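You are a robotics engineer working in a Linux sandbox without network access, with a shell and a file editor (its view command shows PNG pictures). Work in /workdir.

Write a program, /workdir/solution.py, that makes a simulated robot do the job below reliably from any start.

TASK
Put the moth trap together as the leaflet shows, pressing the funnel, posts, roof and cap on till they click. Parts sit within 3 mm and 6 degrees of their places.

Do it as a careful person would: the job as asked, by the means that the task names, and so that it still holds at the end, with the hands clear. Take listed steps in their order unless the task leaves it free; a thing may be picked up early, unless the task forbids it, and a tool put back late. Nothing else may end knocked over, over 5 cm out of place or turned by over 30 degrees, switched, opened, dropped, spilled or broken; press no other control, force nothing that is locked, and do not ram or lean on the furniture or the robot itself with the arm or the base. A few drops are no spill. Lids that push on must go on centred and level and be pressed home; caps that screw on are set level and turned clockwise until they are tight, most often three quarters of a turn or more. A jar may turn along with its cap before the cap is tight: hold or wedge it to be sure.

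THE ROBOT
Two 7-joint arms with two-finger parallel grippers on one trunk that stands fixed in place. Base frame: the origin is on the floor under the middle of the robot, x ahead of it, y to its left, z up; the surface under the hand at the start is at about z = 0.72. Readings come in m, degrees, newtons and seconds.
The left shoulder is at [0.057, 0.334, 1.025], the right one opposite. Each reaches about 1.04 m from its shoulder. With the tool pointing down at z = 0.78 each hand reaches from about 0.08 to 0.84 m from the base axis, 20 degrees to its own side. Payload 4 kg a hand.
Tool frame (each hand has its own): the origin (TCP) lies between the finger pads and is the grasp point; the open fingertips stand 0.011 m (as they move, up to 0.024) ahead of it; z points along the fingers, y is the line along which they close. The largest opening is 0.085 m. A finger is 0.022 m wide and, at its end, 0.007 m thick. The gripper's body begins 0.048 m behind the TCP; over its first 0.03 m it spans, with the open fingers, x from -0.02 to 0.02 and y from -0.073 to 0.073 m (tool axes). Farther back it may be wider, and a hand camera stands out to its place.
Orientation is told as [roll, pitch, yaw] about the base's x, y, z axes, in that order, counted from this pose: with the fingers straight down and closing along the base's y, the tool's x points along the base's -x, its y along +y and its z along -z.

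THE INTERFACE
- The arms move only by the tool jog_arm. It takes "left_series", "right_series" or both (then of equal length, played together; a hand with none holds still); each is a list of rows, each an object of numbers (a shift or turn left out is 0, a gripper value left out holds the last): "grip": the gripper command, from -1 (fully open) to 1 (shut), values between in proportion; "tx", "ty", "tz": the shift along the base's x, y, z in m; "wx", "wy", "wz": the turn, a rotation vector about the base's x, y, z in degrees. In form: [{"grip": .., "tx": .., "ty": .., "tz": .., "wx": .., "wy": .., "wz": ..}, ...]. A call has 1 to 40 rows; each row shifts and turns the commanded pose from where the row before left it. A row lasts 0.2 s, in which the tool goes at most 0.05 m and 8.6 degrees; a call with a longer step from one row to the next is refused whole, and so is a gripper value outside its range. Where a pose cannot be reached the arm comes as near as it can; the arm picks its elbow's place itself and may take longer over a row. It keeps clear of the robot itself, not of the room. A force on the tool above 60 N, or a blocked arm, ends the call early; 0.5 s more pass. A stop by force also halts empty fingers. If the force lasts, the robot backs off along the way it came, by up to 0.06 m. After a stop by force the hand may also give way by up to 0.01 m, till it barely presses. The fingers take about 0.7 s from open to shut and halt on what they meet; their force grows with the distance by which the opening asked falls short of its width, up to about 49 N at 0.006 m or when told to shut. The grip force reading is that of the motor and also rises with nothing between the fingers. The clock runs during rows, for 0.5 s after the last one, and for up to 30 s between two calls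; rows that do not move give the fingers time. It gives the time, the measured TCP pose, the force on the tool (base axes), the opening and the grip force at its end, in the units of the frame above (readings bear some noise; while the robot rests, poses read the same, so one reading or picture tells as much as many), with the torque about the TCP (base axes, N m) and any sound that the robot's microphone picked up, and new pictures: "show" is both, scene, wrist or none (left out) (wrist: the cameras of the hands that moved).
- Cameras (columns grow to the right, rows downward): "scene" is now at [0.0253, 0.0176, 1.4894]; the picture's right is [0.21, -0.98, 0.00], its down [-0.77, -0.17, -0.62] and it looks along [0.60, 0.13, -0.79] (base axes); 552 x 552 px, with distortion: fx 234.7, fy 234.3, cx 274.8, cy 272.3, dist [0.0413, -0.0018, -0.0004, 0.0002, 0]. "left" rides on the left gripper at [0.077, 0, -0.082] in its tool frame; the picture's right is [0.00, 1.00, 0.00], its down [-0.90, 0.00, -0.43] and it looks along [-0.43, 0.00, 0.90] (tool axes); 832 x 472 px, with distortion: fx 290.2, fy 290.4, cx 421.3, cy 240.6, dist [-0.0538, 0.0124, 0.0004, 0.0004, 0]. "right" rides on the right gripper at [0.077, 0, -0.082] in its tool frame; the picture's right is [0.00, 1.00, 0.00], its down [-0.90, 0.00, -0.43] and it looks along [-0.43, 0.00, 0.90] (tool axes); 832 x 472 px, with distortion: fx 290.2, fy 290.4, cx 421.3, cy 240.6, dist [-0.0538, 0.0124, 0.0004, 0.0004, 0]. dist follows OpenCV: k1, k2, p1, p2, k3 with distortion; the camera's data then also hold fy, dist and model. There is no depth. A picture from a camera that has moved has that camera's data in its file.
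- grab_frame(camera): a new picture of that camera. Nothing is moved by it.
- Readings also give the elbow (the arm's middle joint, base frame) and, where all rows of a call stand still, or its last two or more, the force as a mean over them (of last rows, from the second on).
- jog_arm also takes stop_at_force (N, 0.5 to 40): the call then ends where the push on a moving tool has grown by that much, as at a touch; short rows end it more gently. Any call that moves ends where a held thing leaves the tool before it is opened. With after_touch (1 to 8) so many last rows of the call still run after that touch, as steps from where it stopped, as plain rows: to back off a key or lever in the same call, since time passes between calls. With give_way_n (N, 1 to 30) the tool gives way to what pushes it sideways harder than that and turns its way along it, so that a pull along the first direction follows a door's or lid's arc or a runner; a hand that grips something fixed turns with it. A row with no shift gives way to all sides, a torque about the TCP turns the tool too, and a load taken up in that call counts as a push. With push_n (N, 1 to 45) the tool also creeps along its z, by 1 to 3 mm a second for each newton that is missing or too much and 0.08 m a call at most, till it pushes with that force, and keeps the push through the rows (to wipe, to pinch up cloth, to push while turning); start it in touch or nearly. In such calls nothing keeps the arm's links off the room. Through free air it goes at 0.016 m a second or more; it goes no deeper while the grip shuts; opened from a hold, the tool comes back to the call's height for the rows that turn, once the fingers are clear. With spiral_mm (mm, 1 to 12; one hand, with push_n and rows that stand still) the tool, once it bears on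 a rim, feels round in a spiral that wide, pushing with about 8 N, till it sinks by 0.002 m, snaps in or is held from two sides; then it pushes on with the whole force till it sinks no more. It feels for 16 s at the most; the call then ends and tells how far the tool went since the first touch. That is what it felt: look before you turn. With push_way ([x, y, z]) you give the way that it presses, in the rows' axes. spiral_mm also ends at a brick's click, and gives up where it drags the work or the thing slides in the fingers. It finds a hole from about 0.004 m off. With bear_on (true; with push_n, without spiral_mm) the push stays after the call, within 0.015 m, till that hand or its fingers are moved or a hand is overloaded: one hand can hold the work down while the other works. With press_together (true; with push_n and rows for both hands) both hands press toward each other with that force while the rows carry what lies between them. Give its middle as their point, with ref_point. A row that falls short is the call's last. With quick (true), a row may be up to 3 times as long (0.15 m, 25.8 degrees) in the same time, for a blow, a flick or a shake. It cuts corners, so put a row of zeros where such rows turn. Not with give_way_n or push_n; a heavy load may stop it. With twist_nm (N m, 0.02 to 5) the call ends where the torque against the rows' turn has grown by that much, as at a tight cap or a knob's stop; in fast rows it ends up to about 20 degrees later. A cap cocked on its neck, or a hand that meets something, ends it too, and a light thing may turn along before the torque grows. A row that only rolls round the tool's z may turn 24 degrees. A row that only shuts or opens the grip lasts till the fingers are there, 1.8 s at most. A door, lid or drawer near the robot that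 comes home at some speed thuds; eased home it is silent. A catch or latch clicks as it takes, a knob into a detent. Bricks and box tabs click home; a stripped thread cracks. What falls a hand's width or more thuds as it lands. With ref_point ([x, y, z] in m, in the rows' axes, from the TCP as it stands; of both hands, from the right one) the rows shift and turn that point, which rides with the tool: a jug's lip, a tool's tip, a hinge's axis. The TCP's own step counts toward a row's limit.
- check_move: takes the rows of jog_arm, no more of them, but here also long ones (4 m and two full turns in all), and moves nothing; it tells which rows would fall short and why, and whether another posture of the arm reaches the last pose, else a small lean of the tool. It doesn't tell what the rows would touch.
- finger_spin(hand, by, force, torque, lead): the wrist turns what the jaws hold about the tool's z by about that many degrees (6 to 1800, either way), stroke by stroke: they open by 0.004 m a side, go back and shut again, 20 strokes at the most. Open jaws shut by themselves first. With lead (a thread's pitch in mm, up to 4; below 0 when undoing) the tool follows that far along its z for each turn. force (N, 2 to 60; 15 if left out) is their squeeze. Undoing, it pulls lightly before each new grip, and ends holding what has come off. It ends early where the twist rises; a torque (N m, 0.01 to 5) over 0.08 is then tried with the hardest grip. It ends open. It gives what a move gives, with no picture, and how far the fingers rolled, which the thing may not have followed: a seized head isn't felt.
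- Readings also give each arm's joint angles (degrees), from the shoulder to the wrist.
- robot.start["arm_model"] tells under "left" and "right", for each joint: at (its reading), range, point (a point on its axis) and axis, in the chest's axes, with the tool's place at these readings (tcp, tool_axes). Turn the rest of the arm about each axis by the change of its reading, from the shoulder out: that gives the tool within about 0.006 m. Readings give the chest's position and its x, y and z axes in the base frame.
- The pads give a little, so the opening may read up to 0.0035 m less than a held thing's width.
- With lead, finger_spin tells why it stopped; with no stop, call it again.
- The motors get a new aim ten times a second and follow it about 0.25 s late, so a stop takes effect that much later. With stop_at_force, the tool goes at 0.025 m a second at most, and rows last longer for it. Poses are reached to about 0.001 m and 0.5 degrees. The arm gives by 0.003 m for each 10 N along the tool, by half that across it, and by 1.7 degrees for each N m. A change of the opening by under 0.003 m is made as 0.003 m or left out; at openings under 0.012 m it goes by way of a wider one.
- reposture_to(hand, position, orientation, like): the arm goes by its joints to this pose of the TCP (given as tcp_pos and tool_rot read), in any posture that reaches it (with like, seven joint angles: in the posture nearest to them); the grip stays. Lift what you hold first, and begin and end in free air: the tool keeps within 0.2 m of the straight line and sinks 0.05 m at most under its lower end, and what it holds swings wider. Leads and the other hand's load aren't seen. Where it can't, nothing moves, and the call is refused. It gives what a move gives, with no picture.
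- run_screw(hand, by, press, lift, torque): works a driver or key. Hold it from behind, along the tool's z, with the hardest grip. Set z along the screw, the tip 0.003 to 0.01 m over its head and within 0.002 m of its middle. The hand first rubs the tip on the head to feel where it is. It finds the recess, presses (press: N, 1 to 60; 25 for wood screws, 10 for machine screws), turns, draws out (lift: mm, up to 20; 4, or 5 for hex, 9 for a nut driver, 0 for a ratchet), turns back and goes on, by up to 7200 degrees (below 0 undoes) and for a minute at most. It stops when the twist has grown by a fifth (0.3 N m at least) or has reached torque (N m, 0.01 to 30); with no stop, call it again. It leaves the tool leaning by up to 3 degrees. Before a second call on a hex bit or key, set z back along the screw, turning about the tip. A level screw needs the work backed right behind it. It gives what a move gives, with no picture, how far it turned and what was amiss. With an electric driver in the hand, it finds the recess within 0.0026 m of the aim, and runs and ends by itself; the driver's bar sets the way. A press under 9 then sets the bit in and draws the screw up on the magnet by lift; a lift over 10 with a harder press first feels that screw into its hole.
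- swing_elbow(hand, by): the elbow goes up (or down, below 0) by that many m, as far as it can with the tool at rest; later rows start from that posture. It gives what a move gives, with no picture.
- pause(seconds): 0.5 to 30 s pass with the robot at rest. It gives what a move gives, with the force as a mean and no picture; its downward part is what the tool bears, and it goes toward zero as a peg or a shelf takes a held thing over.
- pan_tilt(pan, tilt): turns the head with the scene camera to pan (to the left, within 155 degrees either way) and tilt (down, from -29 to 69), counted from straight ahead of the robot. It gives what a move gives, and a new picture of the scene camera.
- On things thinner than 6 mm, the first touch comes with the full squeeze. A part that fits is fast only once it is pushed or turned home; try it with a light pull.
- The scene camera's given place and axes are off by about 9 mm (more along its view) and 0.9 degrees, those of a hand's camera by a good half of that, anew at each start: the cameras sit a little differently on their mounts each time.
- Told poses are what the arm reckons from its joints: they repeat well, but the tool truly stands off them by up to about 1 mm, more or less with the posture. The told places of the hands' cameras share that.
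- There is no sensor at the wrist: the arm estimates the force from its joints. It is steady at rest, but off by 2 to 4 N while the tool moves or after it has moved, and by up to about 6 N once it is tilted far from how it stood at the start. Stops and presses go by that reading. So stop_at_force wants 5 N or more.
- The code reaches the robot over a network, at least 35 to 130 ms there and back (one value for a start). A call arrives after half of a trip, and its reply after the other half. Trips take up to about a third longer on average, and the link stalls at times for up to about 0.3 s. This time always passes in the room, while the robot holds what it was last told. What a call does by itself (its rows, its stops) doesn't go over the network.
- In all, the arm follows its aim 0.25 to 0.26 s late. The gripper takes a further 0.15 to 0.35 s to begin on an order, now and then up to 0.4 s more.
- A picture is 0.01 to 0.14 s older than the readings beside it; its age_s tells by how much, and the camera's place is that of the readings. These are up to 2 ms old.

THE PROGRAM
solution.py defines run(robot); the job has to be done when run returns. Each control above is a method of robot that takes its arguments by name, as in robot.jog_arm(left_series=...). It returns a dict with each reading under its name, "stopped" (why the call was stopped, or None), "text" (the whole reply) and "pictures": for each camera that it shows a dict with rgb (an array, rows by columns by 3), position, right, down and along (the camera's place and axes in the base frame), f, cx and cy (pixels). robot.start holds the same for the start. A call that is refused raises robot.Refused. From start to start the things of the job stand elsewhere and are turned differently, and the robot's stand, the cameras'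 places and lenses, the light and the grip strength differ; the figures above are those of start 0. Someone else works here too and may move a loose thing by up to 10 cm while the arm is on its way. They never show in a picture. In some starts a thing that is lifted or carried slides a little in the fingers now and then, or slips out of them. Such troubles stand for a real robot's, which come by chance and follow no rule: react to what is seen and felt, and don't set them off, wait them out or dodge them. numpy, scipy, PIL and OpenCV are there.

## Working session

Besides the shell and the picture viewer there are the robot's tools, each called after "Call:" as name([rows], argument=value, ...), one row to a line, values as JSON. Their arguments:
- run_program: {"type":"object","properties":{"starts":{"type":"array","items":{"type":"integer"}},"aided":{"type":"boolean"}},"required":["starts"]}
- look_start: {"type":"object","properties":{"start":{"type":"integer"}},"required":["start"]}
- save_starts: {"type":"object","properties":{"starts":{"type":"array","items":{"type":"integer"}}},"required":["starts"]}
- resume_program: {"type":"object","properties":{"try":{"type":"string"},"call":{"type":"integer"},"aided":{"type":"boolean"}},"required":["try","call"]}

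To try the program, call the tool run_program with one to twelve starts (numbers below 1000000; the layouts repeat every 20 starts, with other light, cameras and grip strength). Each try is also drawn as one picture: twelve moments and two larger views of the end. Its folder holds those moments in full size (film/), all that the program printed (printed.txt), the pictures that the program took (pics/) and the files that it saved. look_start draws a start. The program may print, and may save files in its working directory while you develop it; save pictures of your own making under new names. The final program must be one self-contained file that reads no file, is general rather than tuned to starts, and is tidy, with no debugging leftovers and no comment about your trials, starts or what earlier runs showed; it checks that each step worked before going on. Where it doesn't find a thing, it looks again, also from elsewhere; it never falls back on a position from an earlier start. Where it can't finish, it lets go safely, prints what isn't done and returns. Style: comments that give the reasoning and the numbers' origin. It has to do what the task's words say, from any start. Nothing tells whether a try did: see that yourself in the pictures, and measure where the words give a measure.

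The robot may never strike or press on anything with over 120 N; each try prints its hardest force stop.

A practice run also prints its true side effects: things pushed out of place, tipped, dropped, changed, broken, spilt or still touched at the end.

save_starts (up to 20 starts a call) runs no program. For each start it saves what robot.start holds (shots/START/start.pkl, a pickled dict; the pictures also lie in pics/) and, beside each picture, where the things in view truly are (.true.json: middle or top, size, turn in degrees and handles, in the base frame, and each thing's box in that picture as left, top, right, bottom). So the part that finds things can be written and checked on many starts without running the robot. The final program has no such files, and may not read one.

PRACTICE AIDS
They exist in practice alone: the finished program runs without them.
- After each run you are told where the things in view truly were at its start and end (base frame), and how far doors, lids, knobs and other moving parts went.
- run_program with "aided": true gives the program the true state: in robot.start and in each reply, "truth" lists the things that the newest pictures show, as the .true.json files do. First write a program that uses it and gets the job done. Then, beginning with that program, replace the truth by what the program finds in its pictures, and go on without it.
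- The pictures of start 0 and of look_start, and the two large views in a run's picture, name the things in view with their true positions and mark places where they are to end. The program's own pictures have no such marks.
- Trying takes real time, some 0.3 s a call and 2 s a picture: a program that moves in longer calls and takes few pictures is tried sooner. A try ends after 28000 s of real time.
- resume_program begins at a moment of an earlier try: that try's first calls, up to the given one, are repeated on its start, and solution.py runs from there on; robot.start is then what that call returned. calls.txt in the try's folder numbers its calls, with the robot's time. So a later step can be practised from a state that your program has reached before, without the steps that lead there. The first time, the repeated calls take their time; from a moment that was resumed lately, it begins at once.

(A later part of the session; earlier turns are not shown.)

```bash
cd /workdir; ls; wc -l src/*.py; cat dev/build.sh
```

```text
__pycache__
dev
pics
runs
shots
solution.py
src
start0
tab.py
tab.txt
   90 src/a_head.py
  183 src/b_shapes.py
  297 src/c_vision.py
  126 src/d_find.py
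  220 src/e_hand.py
  116 src/f_plan.py
  410 src/g_job.py
 1442 total
#!/bin/bash
# build.sh [extra files]: development build; build.sh -f: final build (lines ending in '# DEV' dropped)
cd /workdir
if [ "$1" = "-f" ]; then cat src/*.py | grep -v '# DEV$' | sed -e :a -e '/^\n*$/{$d;N;ba' -e '}' > solution.py
else cat src/*.py "$@" dev/dbg.py > solution.py; fi
python -m py_compile solution.py && wc -l solution.py
```

```bash
cd /workdir; cat src/a_head.py src/b_shapes.py src/c_vision.py
```

```text
"""Put the moth trap together: bucket, funnel, three posts, roof, lure cage, cap.

Parts are found by fitting models of their round outlines to the hand cameras' pictures. Just
before a part goes in, both it and the trap are measured again, because the trap slides easily
and a part may have shifted in the fingers. Lengths are in m, angles in degrees, forces in N.
"""
import copy
import functools
import itertools
from dataclasses import dataclass, replace

import cv2
import numpy as np
from numpy.linalg import inv, norm
from scipy.ndimage import gaussian_filter1d, map_coordinates
from scipy.spatial.transform import Rotation, Slerp

TABLE = 0.72                        # height of the work top, as the task gives it
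UP = np.array([0.0, 0.0, 1.0])
DOWNWARD = np.diag([-1.0, 1.0, -1.0])       # the tool's axes at roll = pitch = yaw = 0


class Setback(Exception):
    """A step did not work, but it can be begun again after a fresh look."""


class Lost(Setback):
    """The part has left the fingers."""


# ---------------------------------------------------------------------------------- poses

def pose(rotation=np.eye(3), place=(0, 0, 0)):
    T = np.eye(4)
    T[:3, :3], T[:3, 3] = rotation, place
    return T


def shift(*place):
    return pose(place=place)


def rotation(vector):
    return cv2.Rodrigues(np.radians(np.asarray(vector, float)))[0]


def turn(x=0.0, y=0.0, z=0.0):
    return pose(rotation([x, y, z]))


def rotation_vector(R):
    return Rotation.from_matrix(R).as_rotvec(degrees=True)


def apply(T, points):
    return np.asarray(points) @ T[:3, :3].T + T[:3, 3]


def unit(v):
    return v / np.maximum(norm(v, axis=-1, keepdims=True), 1e-12)


def angle_between(a, b):
    return np.degrees(np.arccos(np.clip(unit(a) @ unit(b), -1, 1)))


def swing(a, b):
    """Rotation vector of the shortest turn from direction a to direction b."""
    axis = np.cross(a, b)
    return (unit(axis) if norm(axis) > 1e-9 else np.array([1.0, 0, 0])) * angle_between(a, b)


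def heading(v):
    return np.degrees(np.arctan2(v[1], v[0]))


def wrapped(angle, period=360):
    return (angle + period / 2) % period - period / 2


def tool_pose(place, yaw, lean=(0, 0, 0)):
    return pose(rotation(lean) @ rotation([0, 0, yaw]) @ DOWNWARD, place)


def yaw_and_lean(T):
    """The inverse of tool_pose."""
    lean = swing(-UP, T[:3, 2])
    return heading((rotation(-lean) @ T[:3, :3] @ DOWNWARD)[:, 0]), lean



# ------------------------------------------------------------------------------- the parts

YELLOW, GREEN, WHITE, ORANGE, HIDDEN = range(5)


class Shape:
    """Cylinders along the z axis, and the circles that show on their upper faces."""

    def __init__(self, solids, circles=(), keyed=False, two_way=False, scale=0.001):
        in_metres = np.array([1] + [scale] * 5)
        # colour, x, y, radius, foot, top
        self.solids = np.reshape(solids, (-1, 6)) * in_metres
        # colour, x, y, radius, height, and 1 if it is lighter within or -1 if darker
        self.circles = np.reshape(circles, (-1, 6)) * np.r_[in_metres[:5], 1]
        self.keyed = keyed      # whether it has the three sockets or holes that give it a turn
        self.two_way = two_way  # whether it has the same outline with its ends swapped
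        self.colour = int(self.solids[self.solids[:, 3].argmax(), 0])
        self.radius, self.height = self.solids[:, 3].max(), self.solids[:, 5].max()

    def joined(self, other, place):
        x, y, z = place
        return Shape(np.r_[self.solids, other.solids + [0, x, y, 0, z, z]],
                     np.r_[self.circles, other.circles + [0, x, y, 0, z, 0]], keyed=True, scale=1)

    @functools.cache
    def ring_samples(self, spacing):
        """Rows of point, tangent, colour, radius and sign along all circles; rims have sign 0."""
        rims = [(*solid[:4], z, 0) for solid in self.solids for z in solid[4:]]
        return np.array([
            (x + radius * np.cos(a), y + radius * np.sin(a), z, -np.sin(a), np.cos(a), 0,
             colour, radius, sign) for colour, x, y, radius, z, sign in [*self.circles, *rims]
            for a in np.linspace(0, 2 * np.pi, int(np.clip(6 * radius, 0.04, 0.3) / spacing), False)])

    def flank_samples(self, eye, spacing):
        """The same along the lines where the cylinders' flanks turn away from the eye."""
        rows = []
        for (colour, x, y, radius, foot, top), side in itertools.product(self.solids, (1, -1)):
            away = np.hypot(eye[0] - x, eye[1] - y)
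            if away > 1.2 * radius:
                a = np.arctan2(eye[1] - y, eye[0] - x) + side * np.arccos(radius / away)
                x, y = x + radius * np.cos(a), y + radius * np.sin(a)
                rows += [(x, y, z, 0, 0, 1, colour, radius, 0)
                         for z in np.arange(foot + 0.001, top, spacing)]
        return np.reshape(rows, (-1, 9))

    def entry(self, eye, rays, shrink=0.0):
        """How far each ray goes until it enters each cylinder; infinity if it passes by."""
        _, x, y, radius, foot, top = self.solids.T
        off, flat, rise = eye[:2] - np.c_[x, y], rays[:, :2], rays[:, 2:] + 1e-12
        a = np.sum(flat ** 2, 1, keepdims=True) + 1e-12
        middle = -flat @ off.T / a
        square = middle ** 2 - (np.sum(off ** 2, 1) - (radius - shrink) ** 2) / a
        half = np.sqrt(np.abs(square))
        ends = (foot + shrink - eye[2]) / rise, (top - shrink - eye[2]) / rise
        near = np.maximum(middle - half, np.minimum(*ends))
        far = np.minimum(middle + half, np.maximum(*ends))
        return np.where((square > 0) & (near < far) & (far > 0), near, np.inf)


# Sizes in mm from the middle of each part's foot, as measured in close pictures of the parts.
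SOCKETS = [59 * rotation([0, 0, angle])[:2, 0] for angle in (0, 120, 240)]
BUCKET = Shape([(WHITE, 0, 0, 66, 0, 96), (WHITE, 0, 0, 72, 96, 100)],
               [(WHITE, 0, 0, 72, 100, 1), (WHITE, 0, 0, 69, 100, -1)])
FUNNEL = Shape([(YELLOW, 0, 0, 76, 0, 55)] + [(YELLOW, *s, 9.3, 55, 68.3) for s in SOCKETS],
               [(YELLOW, 0, 0, 44, 55, -1)] + [(YELLOW, *s, 4.3, 67, -1) for s in SOCKETS]
               + [(YELLOW, *s, 9, 68.3, 1) for s in SOCKETS], keyed=True)
POST = Shape([(GREEN, 0, 0, 2.8, 0, 61), (GREEN, 0, 0, 4, 2, 59), (GREEN, 0, 0, 6.5, 12.5, 48.5)],
             two_way=True)
ROOF = Shape([(GREEN, 0, 0, 81.5, 0, 6), (GREEN, 0, 0, 22, 6, 25)],
             [(GREEN, 0, 0, 21.8, 25, 1), (GREEN, 0, 0, 13.6, 24, -1)]
             + [(GREEN, *s, 4.6, 6, -1) for s in SOCKETS], keyed=True)
CAGE = Shape([(WHITE, 0, 0, 13.25, 0, 51), (WHITE, 0, 0, 17.5, 51, 66), (WHITE, 0, 0, 14, 66, 72)],
             [(WHITE, 0, 0, 10.5, 72, -1)])
CAP = Shape([(YELLOW, 0, 0, 18.5, 0, 16)], two_way=True)


class Thing:
    """A shape at a pose. `doubt` holds the likely errors of that pose: three shifts and three
    turns in the axes of `pivot`, or in the base's axes about the thing's middle. Without one, the
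    thing stands level at a known height, which is off only by the arm's own error."""

    def __init__(self, shape, T=np.eye(4), doubt=None, pivot=None):
        self.shape, self.T, self.pivot = shape, T, pivot
        self.stands_at = T[2, 3] if doubt is None else None
        self.doubt = np.array((0.02, 0.02, 0.0007, 0.2, 0.2, 10) if doubt is None else doubt)
        self.agreement = self.edges_seen = self.merit = 0       # how well it fitted the pictures

    def level(self):
        """Set a standing thing straight again, so that errors do not add up from fit to fit."""
        if self.stands_at is not None:
            x, y, _ = self.middle
            self.T = shift(x, y, self.stands_at) @ turn(z=heading(self.T[:, 0]))

    def moved(self, T):
        return Thing(self.shape, T @ self.T, self.doubt if self.stands_at is None else None,
                     None if self.pivot is None else T @ self.pivot)

    def reversed(self):
        """The same with its ends swapped."""
        return Thing(self.shape, self.T @ shift(0, 0, self.shape.height) @ turn(x=180), self.doubt)

    @property
    def middle(self):
        return apply(self.T, UP * self.shape.height / 2)

    @property
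    def lies(self):
        return self.T[2, 2] < 0.7

    def columns(self):
        """Upright columns (x, y, radius, top) from the table up that hold all of it."""
        _, x, y, radius, foot, top = self.shape.solids.T
        if not self.lies:
            tops = apply(self.T, np.c_[x, y, top])
            return np.c_[tops[:, :2], radius, tops[:, 2] + radius * norm(self.T[:2, 2])]
        axis = apply(self.T, np.linspace(0, self.shape.height, 5)[:, None] * UP)
        return np.c_[axis[:, :2], np.full(5, self.shape.radius), axis[:, 2] + self.shape.radius]


def lying(shape, height, slope=0):
    """A shape on its side with its middle at that height, every 15 degrees round. It may rest on
    the edge of something, so neither height nor slope is sure."""
    side = shift(0, 0, height) @ turn(y=90 - slope) @ shift(0, 0, -shape.height / 2)
    return [Thing(shape, turn(z=yaw) @ side, (0.02, 0.02, 0.002, 2, 2, 15))
            for yaw in range(0, 180 if shape.two_way else 360, 15)]


def turned(frames, step):
    return [turn(z=yaw) @ frame for frame in frames for yaw in range(0, 360, step)]


@dataclass(eq=False)
class Part:
    """How a part may be found, held and fitted."""
    name: str
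    shape: Shape
    grips: list                 # frames of the places to hold: z along them, y across the jaws
    width: float                # what the jaws close on
    floor: float                # the lowest that a fingertip may go on it
    seat: tuple = (0, 0, 0)     # its foot in the finished trap, from the bucket's foot
    depth: float = 0.0          # how far above its seat it rests if it misses the opening
    face: tuple = ()            # the jaws' gap and the height at which their tips can press on it
    clicks: bool = True
    upright: Thing = None       # how it stands on the table, if not simply on its foot
    fallen: tuple = ()          # how it may lie after a fall

    def by_its_ends(self):
        """Held from end to end, a lying part can be taken from beside something tall."""
        middle = shift(0, 0, self.shape.height / 2) @ turn(x=90)
        return replace(self, grips=turned([middle, middle @ turn(z=180)], 90),
                       width=self.shape.height, floor=-1)


def parts_in_order():
    """The bucket, then the other parts in the leaflet's order."""
    def all_round(height):
        return turned([shift(0, 0, height)], 15)

    # The bucket is held by its wall, which leans out by 5.7 degrees.
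    wall = [shift(0, 0.0693, 0.088) @ turn(x=-5.7) @ turn(z=yaw) for yaw in (0, 180)]
    # The funnel is too wide for the jaws. A boss closed on radially bears its weight squarely.
    boss = [shift(0.059, 0, 0.062) @ turn(z=yaw) for yaw in (90, 270)]
    # The rack hides a post's lower pin and holds it 7.5 mm off the table.
    racked = Shape(np.maximum(POST.solids, [0, 0, 0, 0, 0.0125, 0]), scale=1)
    posts = [Part(f'post {k + 1}', POST, all_round(0.04), width=0.013, floor=0.022,
                  seat=(*socket / 1000, 0.147), depth=0.012, face=(0, 0.061),
                  upright=Thing(racked, shift(0, 0, 0.0075)),
                  fallen=lying(POST, 0.0065)) for k, socket in enumerate(SOCKETS)]
    return [
        Part('bucket', BUCKET, turned(wall, 20), width=0.004, floor=0.07),
        Part('funnel', FUNNEL, turned(boss, 120), width=0.019, floor=0.0568,
             seat=(0, 0, 0.091), depth=0.009, face=(0.085, 0.055)),
        *posts,
        Part('roof', ROOF, all_round(0.017), width=0.044, floor=0.0085,
             seat=(0, 0, 0.1953), depth=0.0125, face=(0.028, 0.025)),
        Part('lure cage', CAGE, all_round(0.06), width=0.035, floor=0.0525,
             seat=(0, 0, 0.168), depth=0.052, face=(0.021, 0.072), clicks=False,
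             fallen=lying(CAGE, 0.0163, slope=4.9)),
        Part('cap', CAP, all_round(0.009), width=0.037, floor=0.002,
             seat=(0, 0, 0.234), depth=0.006, face=(0, 0.016),
             fallen=lying(CAP, 0.0185))]


# ---------------------------------------------------------------------------------- seeing

# Weights of red, green and blue. The first three mixes rise across the outline of a yellow, green
# or white part, the next three across the holes and steps on its faces. The last is brightness.
MIXES = np.float32([[0.4, 0.4, -0.8], [-1, 0.5, 0], [0, 0, 0],
                    [0.5, 0.5, -0.3], [-1, 1.5, 0], [0.3, 0.5, 0.2]])
BRIGHTNESS = 5


def fingertip(gap):
    """How far the fingertips stand ahead of the TCP; the linkage swings them back as it opens."""
    return np.interp(gap, [0, 0.015, 0.04, 0.06, 0.085], [0.0237, 0.024, 0.0223, 0.0189, 0.0107])


class View:
    """A picture from a hand's camera, with the tool's pose at which it was taken."""

    def __init__(self, picture, hand):
        self.hand, self.tool, self.gap = hand, hand.tool, hand.gap
        self.focal = np.array([picture['f'], picture['fy']])
        self.centre, self.lens = np.array([picture['cx'], picture['cy']]), picture['dist']
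        rgb = picture['rgb'].astype(np.float32)
        self.size = np.array(rgb.shape[1::-1])
        # The table fills most of any picture: making it mid grey takes out the colour cast.
        pale = (rgb.max(2) > 50) & (rgb.min(2) > 0.6 * rgb.max(2))
        rgb = cv2.GaussianBlur(rgb * (128 / np.median(rgb[pale], 0)), (0, 0), 0.6)
        self.mixes = np.moveaxis(rgb @ MIXES.T, 2, 0).copy()
        hue, saturation, value = cv2.split(cv2.cvtColor(rgb, cv2.COLOR_RGB2HSV))
        self.colours = np.full(hue.shape, WHITE, np.uint8)
        self.colours[(saturation > 0.22) & (hue > 20) & (hue < 65)] = ORANGE
        self.colours[(saturation > 0.3) & (hue > 50 - 14 * saturation) & (hue < 70)] = YELLOW
        # Glossy green mirrors the yellow and orange around it, which turns its dark flanks olive.
        self.colours[(saturation > 0.2) & (hue >= np.where(value < 60, 55, 70)) & (hue < 170)] = GREEN
        self.colours[value < 15] = GREEN        # the only part that shade turns this dark
        self.hide_fingers()

    @property
    def camera(self):
        return self.tool @ self.hand.mount

    def project(self, points):
        x, y, z = apply(inv(self.camera), points).T
        x, y = x / np.maximum(z, 0.01), y / np.maximum(z, 0.01)
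        k1, k2, p1, p2, _ = self.lens
        r2 = np.minimum(x * x + y * y, 9)
        radial = 1 + k1 * r2 + k2 * r2 * r2
        return np.stack([x * radial + 2 * p1 * x * y + p2 * (r2 + 2 * x * x),
                         y * radial + 2 * p2 * x * y + p1 * (r2 + 2 * y * y)],
                        -1) * self.focal + self.centre

    def rays(self, pixels):
        flat = (np.reshape(pixels, (-1, 1, 2)) - self.centre) / self.focal
        flat = cv2.undistortPoints(flat, np.eye(3), self.lens)[:, 0]
        return unit(np.c_[flat, np.ones(len(flat))] @ self.camera[:3, :3].T)

    def at_height(self, pixel, height):
        ray, eye = self.rays(pixel)[0], self.camera[:3, 3]
        return eye + ray * (height - eye[2]) / ray[2]

    def hide_fingers(self):
        half, tip = self.gap / 2, fingertip(self.gap)
        # Corners of one finger's pad and links in the tool's axes, traced in the pictures.
        pad = [(0.01, half, tip), (0.01, half + 0.007, tip), (0.0065, half + 0.013, tip - 0.007),
               (0.011, half, tip - 0.038), (0.0065, half + 0.016, tip - 0.04)]
        links = [(0.0065, y, z) for y, z in ((half, tip - 0.039), (half + 0.033, tip - 0.04),
                                             (0.083, -0.052), (0.083, -0.065), (0, -0.065))]
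        mask = np.zeros_like(self.colours)
        for block, side in itertools.product((pad, links), (1, -1)):
            corners = np.r_[np.multiply(block, (1, side, 1)), np.multiply(block, (-1, side, 1))]
            outline = cv2.convexHull(self.project(apply(self.tool, corners)).astype(np.int32))
            cv2.fillConvexPoly(mask, outline, 1)
        mask = cv2.dilate(mask, np.ones((5, 5), np.uint8))
        mask[:3] = mask[-3:] = mask[:, :3] = mask[:, -3:] = 1
        self.colours[mask > 0] = HIDDEN

    def with_nothing_hidden(self):
        bare = copy.copy(self)
        bare.colours = np.zeros_like(self.colours)
        return bare

    def index(self, pixels):
        nearest = np.clip(np.rint(pixels), 0, self.size - 1).astype(int)
        return nearest[..., 1], nearest[..., 0]

    def colour_at(self, pixels):
        return self.colours[self.index(pixels)]


class Edges:
    """The edges that a thing ought to show in a view: points on them, and for each the pixel
    direction in which its mix of colours rises."""

    def __init__(self, view, thing, others=(), spacing=0.0025):
        shape, T = thing.shape, thing.T
        eye = apply(inv(T), view.camera[:3, 3])
        samples = np.r_[shape.ring_samples(spacing), shape.flank_samples(eye, spacing)]
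        points, tangents = samples[:, :3], samples[:, 3:6]
        colours, radii, signs = samples[:, 6].astype(int), samples[:, 7], samples[:, 8]
        places = apply(T, points)
        pixels = view.project(places)
        along = view.project(apply(T, points + tangents * 1e-4)) - pixels
        normals = unit(along)[:, ::-1] * (1, -1)
        ranges = norm(points - eye, axis=1)

        # The rim or flank of a cylinder is outline only where its colour ends there.
        own = shape.solids[:, 0] == colours[:, None]
        ahead, behind = ((np.isfinite(shape.entry(eye, view.rays(pixels + step * normals)
                                                  @ T[:3, :3])) & own).any(1) for step in (1, -1))
        outline = signs == 0
        keep = ~outline | (ahead != behind)
        # Tangents run anticlockwise, so from above the normals point into their circles.
        normals *= np.where(outline, 2 * ahead - 1, signs)[:, None]
        keep &= outline | (eye[2] > points[:, 2] + 0.2 * ranges)
        keep &= view.colour_at(pixels) != HIDDEN
        keep &= shape.entry(eye, unit(points - eye), 0.0004).min(1) > ranges - 0.003
        for other in others:
            local = inv(other.T)
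            origin = apply(local, view.camera[:3, 3])
            rays = unit(apply(local, places) - origin)
            keep &= other.shape.entry(origin, rays, -0.001).min(1) > ranges
        # The bucket tapers, which cylinders cannot show: only its rim counts.
        keep &= ~(outline & (colours == WHITE) & (radii > 0.05))

        self.view = view
        self.places, self.pixels, self.normals = places[keep], pixels[keep], normals[keep]
        self.colours, self.outline = colours[keep], outline[keep]
        self.mix = self.colours + 3 * ~self.outline
        self.sizes = (radii / ranges * view.focal[0])[keep]
        # Yellow and white may be lighter or darker than what lies behind them. The cameras blur
        # colour more than brightness, so a step of brightness either way sharpens their outline.
        self.either_way = self.outline & (self.colours != GREEN)

    def misfit(self, reach):
        """Pixels along each normal to the real edge; NaN where there is none within reach."""
        view, steps = self.view, np.arange(-reach - 2, reach + 2.1, 0.5)
        line = self.pixels[:, None] + self.normals[:, None] * steps[:, None]
        across = self.normals[:, None, ::-1] * (1, -1)
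        spots = np.moveaxis([line - across, line, line + across], 3, 0)[::-1]

        def rise(mix):
            profile = map_coordinates(view.mixes, np.broadcast_arrays(mix, *spots), order=1).mean(0)
            return 2 * gaussian_filter1d(profile, 1.2, order=1, mode='nearest')

        slope = rise(self.mix[:, None]) + np.abs(rise(BRIGHTNESS)) * self.either_way[:, None]
        before, here, after = slope[:, :-2], slope[:, 1:-1], slope[:, 2:]
        nearness = 1 - 0.7 * (steps[1:-1] / np.clip(self.sizes, 2, reach)[:, None]) ** 2
        # 2.5 grey levels a pixel is above both the grain and the figure of the wood.
        peak = (here > 2.5) & (here >= before) & (here > after) & (nearness > 0.2)
        peak &= view.colour_at(line[:, 1:-1]) != HIDDEN
        inside = view.colour_at(line[:, 1:-1] + 2.5 * self.normals[:, None])
        peak &= (inside == self.colours[:, None]) | ~self.outline[:, None]
        best = np.arange(len(line)), np.argmax(here * nearness * peak, 1)
        a, b, c = before[best], here[best], after[best]
        found = steps[1:-1][best[1]] + 0.25 * (a - c) / np.minimum(a - 2 * b + c, -1e-6)
        return np.where(peak[best], found, np.nan)

    def best_shift(self, reach):
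        """Slide the edges over the picture: how well they fit at best (0 to 1), and where."""
        if len(self.pixels) < 15:
            return 0.0, np.zeros(2)
        view, steps = self.view, np.arange(-reach, reach + 1, 1 + reach // 12)
        shifts = np.stack(np.meshgrid(steps, steps), -1).reshape(-1, 2)
        some = slice(None, None, 1 + len(self.pixels) // (60 if reach > 12 else 300))
        flat = np.array([1, view.size[0]])      # from a pixel to its place in the flattened picture
        high, low = (np.rint(self.pixels[some] + k * self.normals[some]).astype(int) @ flat[:, None]
                     + shifts @ flat for k in (2, -2))

        def rise(mix):
            start = mix * view.colours.size
            return view.mixes.take(high + start, mode='clip') - view.mixes.take(low + start, mode='clip')

        strength = rise(self.mix[some, None]) + np.abs(rise(BRIGHTNESS)) * self.either_way[some, None]
        inside, outside = view.colours.take(high, mode='clip'), view.colours.take(low, mode='clip')
        strength *= (inside == self.colours[some, None]) | ~self.outline[some, None]
        strength *= (inside != HIDDEN) & (outside != HIDDEN)
        scores = np.tanh(strength / 30).mean(0)
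        return scores.max(), shifts[scores.argmax()]

    def leverage(self, frame):
        """Pixels that they move for a unit shift along, and a degree's turn about, a frame's axes."""
        pull = np.stack([np.sum((self.view.project(self.places + nudge) - self.pixels) * self.normals, 1)
                         for nudge in np.eye(3) * 1e-5], 1) * 1e5
        torque = np.radians(np.cross(self.places - frame[:3, 3], pull))
        return np.c_[pull @ frame[:3, :3], torque @ frame[:3, :3]]


class PadEdges(Edges):
    """Three straight edges of each open finger's pad, 22 by 7 mm (task), which are dark against
    the table. They tell where the camera sits relative to the TCP."""

    def __init__(self, view):
        half, tip = view.gap / 2, fingertip(view.gap)
        # Where each edge begins and ends, its number of points, and a way that leads off the pad.
        lines = [((-0.011, half, tip - 0.004), (-0.011, half, tip - 0.034), 20, (-1, 0, 0)),
                 ((-0.008, half, tip), (0.008, half, tip), 12, (0, -1, 0)),
                 ((0.011, half + 0.002, tip), (0.011, half + 0.006, tip), 6, (0, 0, 1))]
        points, along, off = (np.concatenate([np.r_[each, each * (1, -1, 1)] for each in column])
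                              for column in zip(*[(np.linspace(a, b, n), np.tile(np.subtract(b, a), (n, 1)),
                                                   np.tile(way, (n, 1))) for a, b, n, way in lines]))
        self.view, self.places = view.with_nothing_hidden(), apply(view.tool, points)
        self.pixels = view.project(self.places)
        along, off = (view.project(apply(view.tool, points + way * 1e-4)) - self.pixels
                      for way in (along, off))
        normals = unit(along)[:, ::-1] * (1, -1)
        self.normals = normals * np.sign(np.sum(normals * off, 1, keepdims=True))
        self.mix = self.colours = np.full(len(points), BRIGHTNESS)
        self.outline = self.either_way = np.zeros(len(points), bool)
        self.sizes = np.full(len(points), 20)


def displaced(T, step, pivot):
    return pivot @ pose(rotation(step[3:]), step[:3]) @ inv(pivot) @ T


def adjust(things, views, reaches=(4, 2.5, 2), behind=(), hands=()):
    """Move the things, and the given hands' cameras on their mounts, until their edges fit the
    pictures. Each pose is drawn back to where it began as far as its doubt warrants."""
    for thing in things:
        thing.level()
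    pivots = [shift(*t.middle) if t.pivot is None else t.pivot for t in things]
    # The unknowns come in sixes. A mount is off by some 5 mm and 0.5 degrees (task). The rest
    # only take up small errors: the arm's from view to view, and the way blur moves an edge.
    slot = {owner: k for k, owner in enumerate([*things, *hands, *views])}
    doubt = np.array([t.doubt for t in things] + [np.repeat([0.005, 0.5], 3)] * len(hands)
                     + [np.repeat([0.0002, 0.04], 3) * (len(views) > 1)] * len(views)
                     + [np.full(6, 0.3)])
    small, total = slice(-len(views) - 1, None), np.zeros(doubt.shape)
    for reach in reaches:
        seen = [(Edges(view, thing, [t for t in (*things, *behind) if t is not thing]), view, thing)
                for view in views for thing in things]
        seen += [(PadEdges(view), view, None) for view in views if hands and view.gap > 0.08]
        rows, misfits, owners = [], [], []
        for edges, view, thing in seen:
            row = np.zeros((len(edges.pixels), *doubt.shape))
            if thing:
                row[:, slot[thing]] = edges.leverage(pivots[slot[thing]])
                row[:, slot[view]] = -edges.leverage(view.camera)
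            if hands:
                row[:, slot[view.hand]] = -edges.leverage(view.camera)
            row[:, -1] = np.eye(6)[edges.mix]
            row *= doubt
            misfits.append(edges.misfit(reach) - np.sum((row * total)[:, small], (1, 2)))
            rows.append(row.reshape(len(row), doubt.size))
            owners.append(np.full(len(row), slot[thing or view.hand]))
        rows, misfits, owners = map(np.concatenate, (rows, misfits, owners))
        J, e = rows[np.isfinite(misfits)], misfits[np.isfinite(misfits)]
        step = np.zeros(doubt.size)
        for tolerance in np.geomspace(2 * reach, reach / 4, 8):
            # Stray edges lose their weight. Neighbours err alike, so each counts as true to 0.7 px.
            weighted = J.T / (1 + ((e - J @ step) / tolerance) ** 2) / 0.7 ** 2
            step = np.linalg.solve(weighted @ J + np.eye(doubt.size), weighted @ e - total.ravel())
        fits = np.abs(np.nan_to_num(misfits - rows @ step, nan=9)) < 1
        total += step.reshape(-1, 6)
        step = step.reshape(-1, 6) * doubt
        for k, thing in enumerate(things):
            thing.T = displaced(thing.T, step[k], pivots[k])
        for hand in hands:
            hand.mount = displaced(hand.mount, step[slot[hand]], hand.mount)
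        for owner in (*things, *hands):
            owner.edges_seen = fits[owners == slot[owner]].sum()
            owner.agreement = owner.edges_seen / max(np.sum(owners == slot[owner]), 1)


def slid(view, thing, reach, others=()):
    """The thing's best score within `reach` pixels, and the thing moved level to that place."""
    edges = Edges(view, thing, others, spacing=0.004)
    score, offset = edges.best_shift(reach)
    if score == 0:
        return score, thing
    place = edges.places.mean(0)
    return score, thing.moved(shift(*view.at_height(view.project(place) + offset, place[2]) - place))


SLIDE, TURN = np.eye(6)[[2, 5]]     # unit steps along and about a pivot's z axis


def searched(thing, views, step, amounts, others=()):
    """The pose that explains most edges, of those that many steps from the thing's own."""
    def evidence(amount):
        trial = Thing(thing.shape, displaced(thing.T, step * amount, pivot))
        total = sum(edges.best_shift(1)[0] * len(edges.pixels)
                    for edges in (Edges(view, trial, others) for view in views))
        return total + 2 * (amount == 0)        # it stays as it is unless that is clearly worse

    pivot = thing.T if thing.pivot is None else thing.pivot
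    return displaced(thing.T, step * max(amounts, key=evidence), pivot)


def refit(thing, views, others=()):
    """Fit a thing that is about in its place. The turn of one with sockets has to be searched for,
    because its rim fits in any turn and the sockets are small."""
    adjust([thing], views, (5, 3), others)
    if thing.shape.keyed:
        thing.T = searched(thing, views, TURN, np.arange(-60, 60, 1.5), others)
    adjust([thing], views, behind=others)
```

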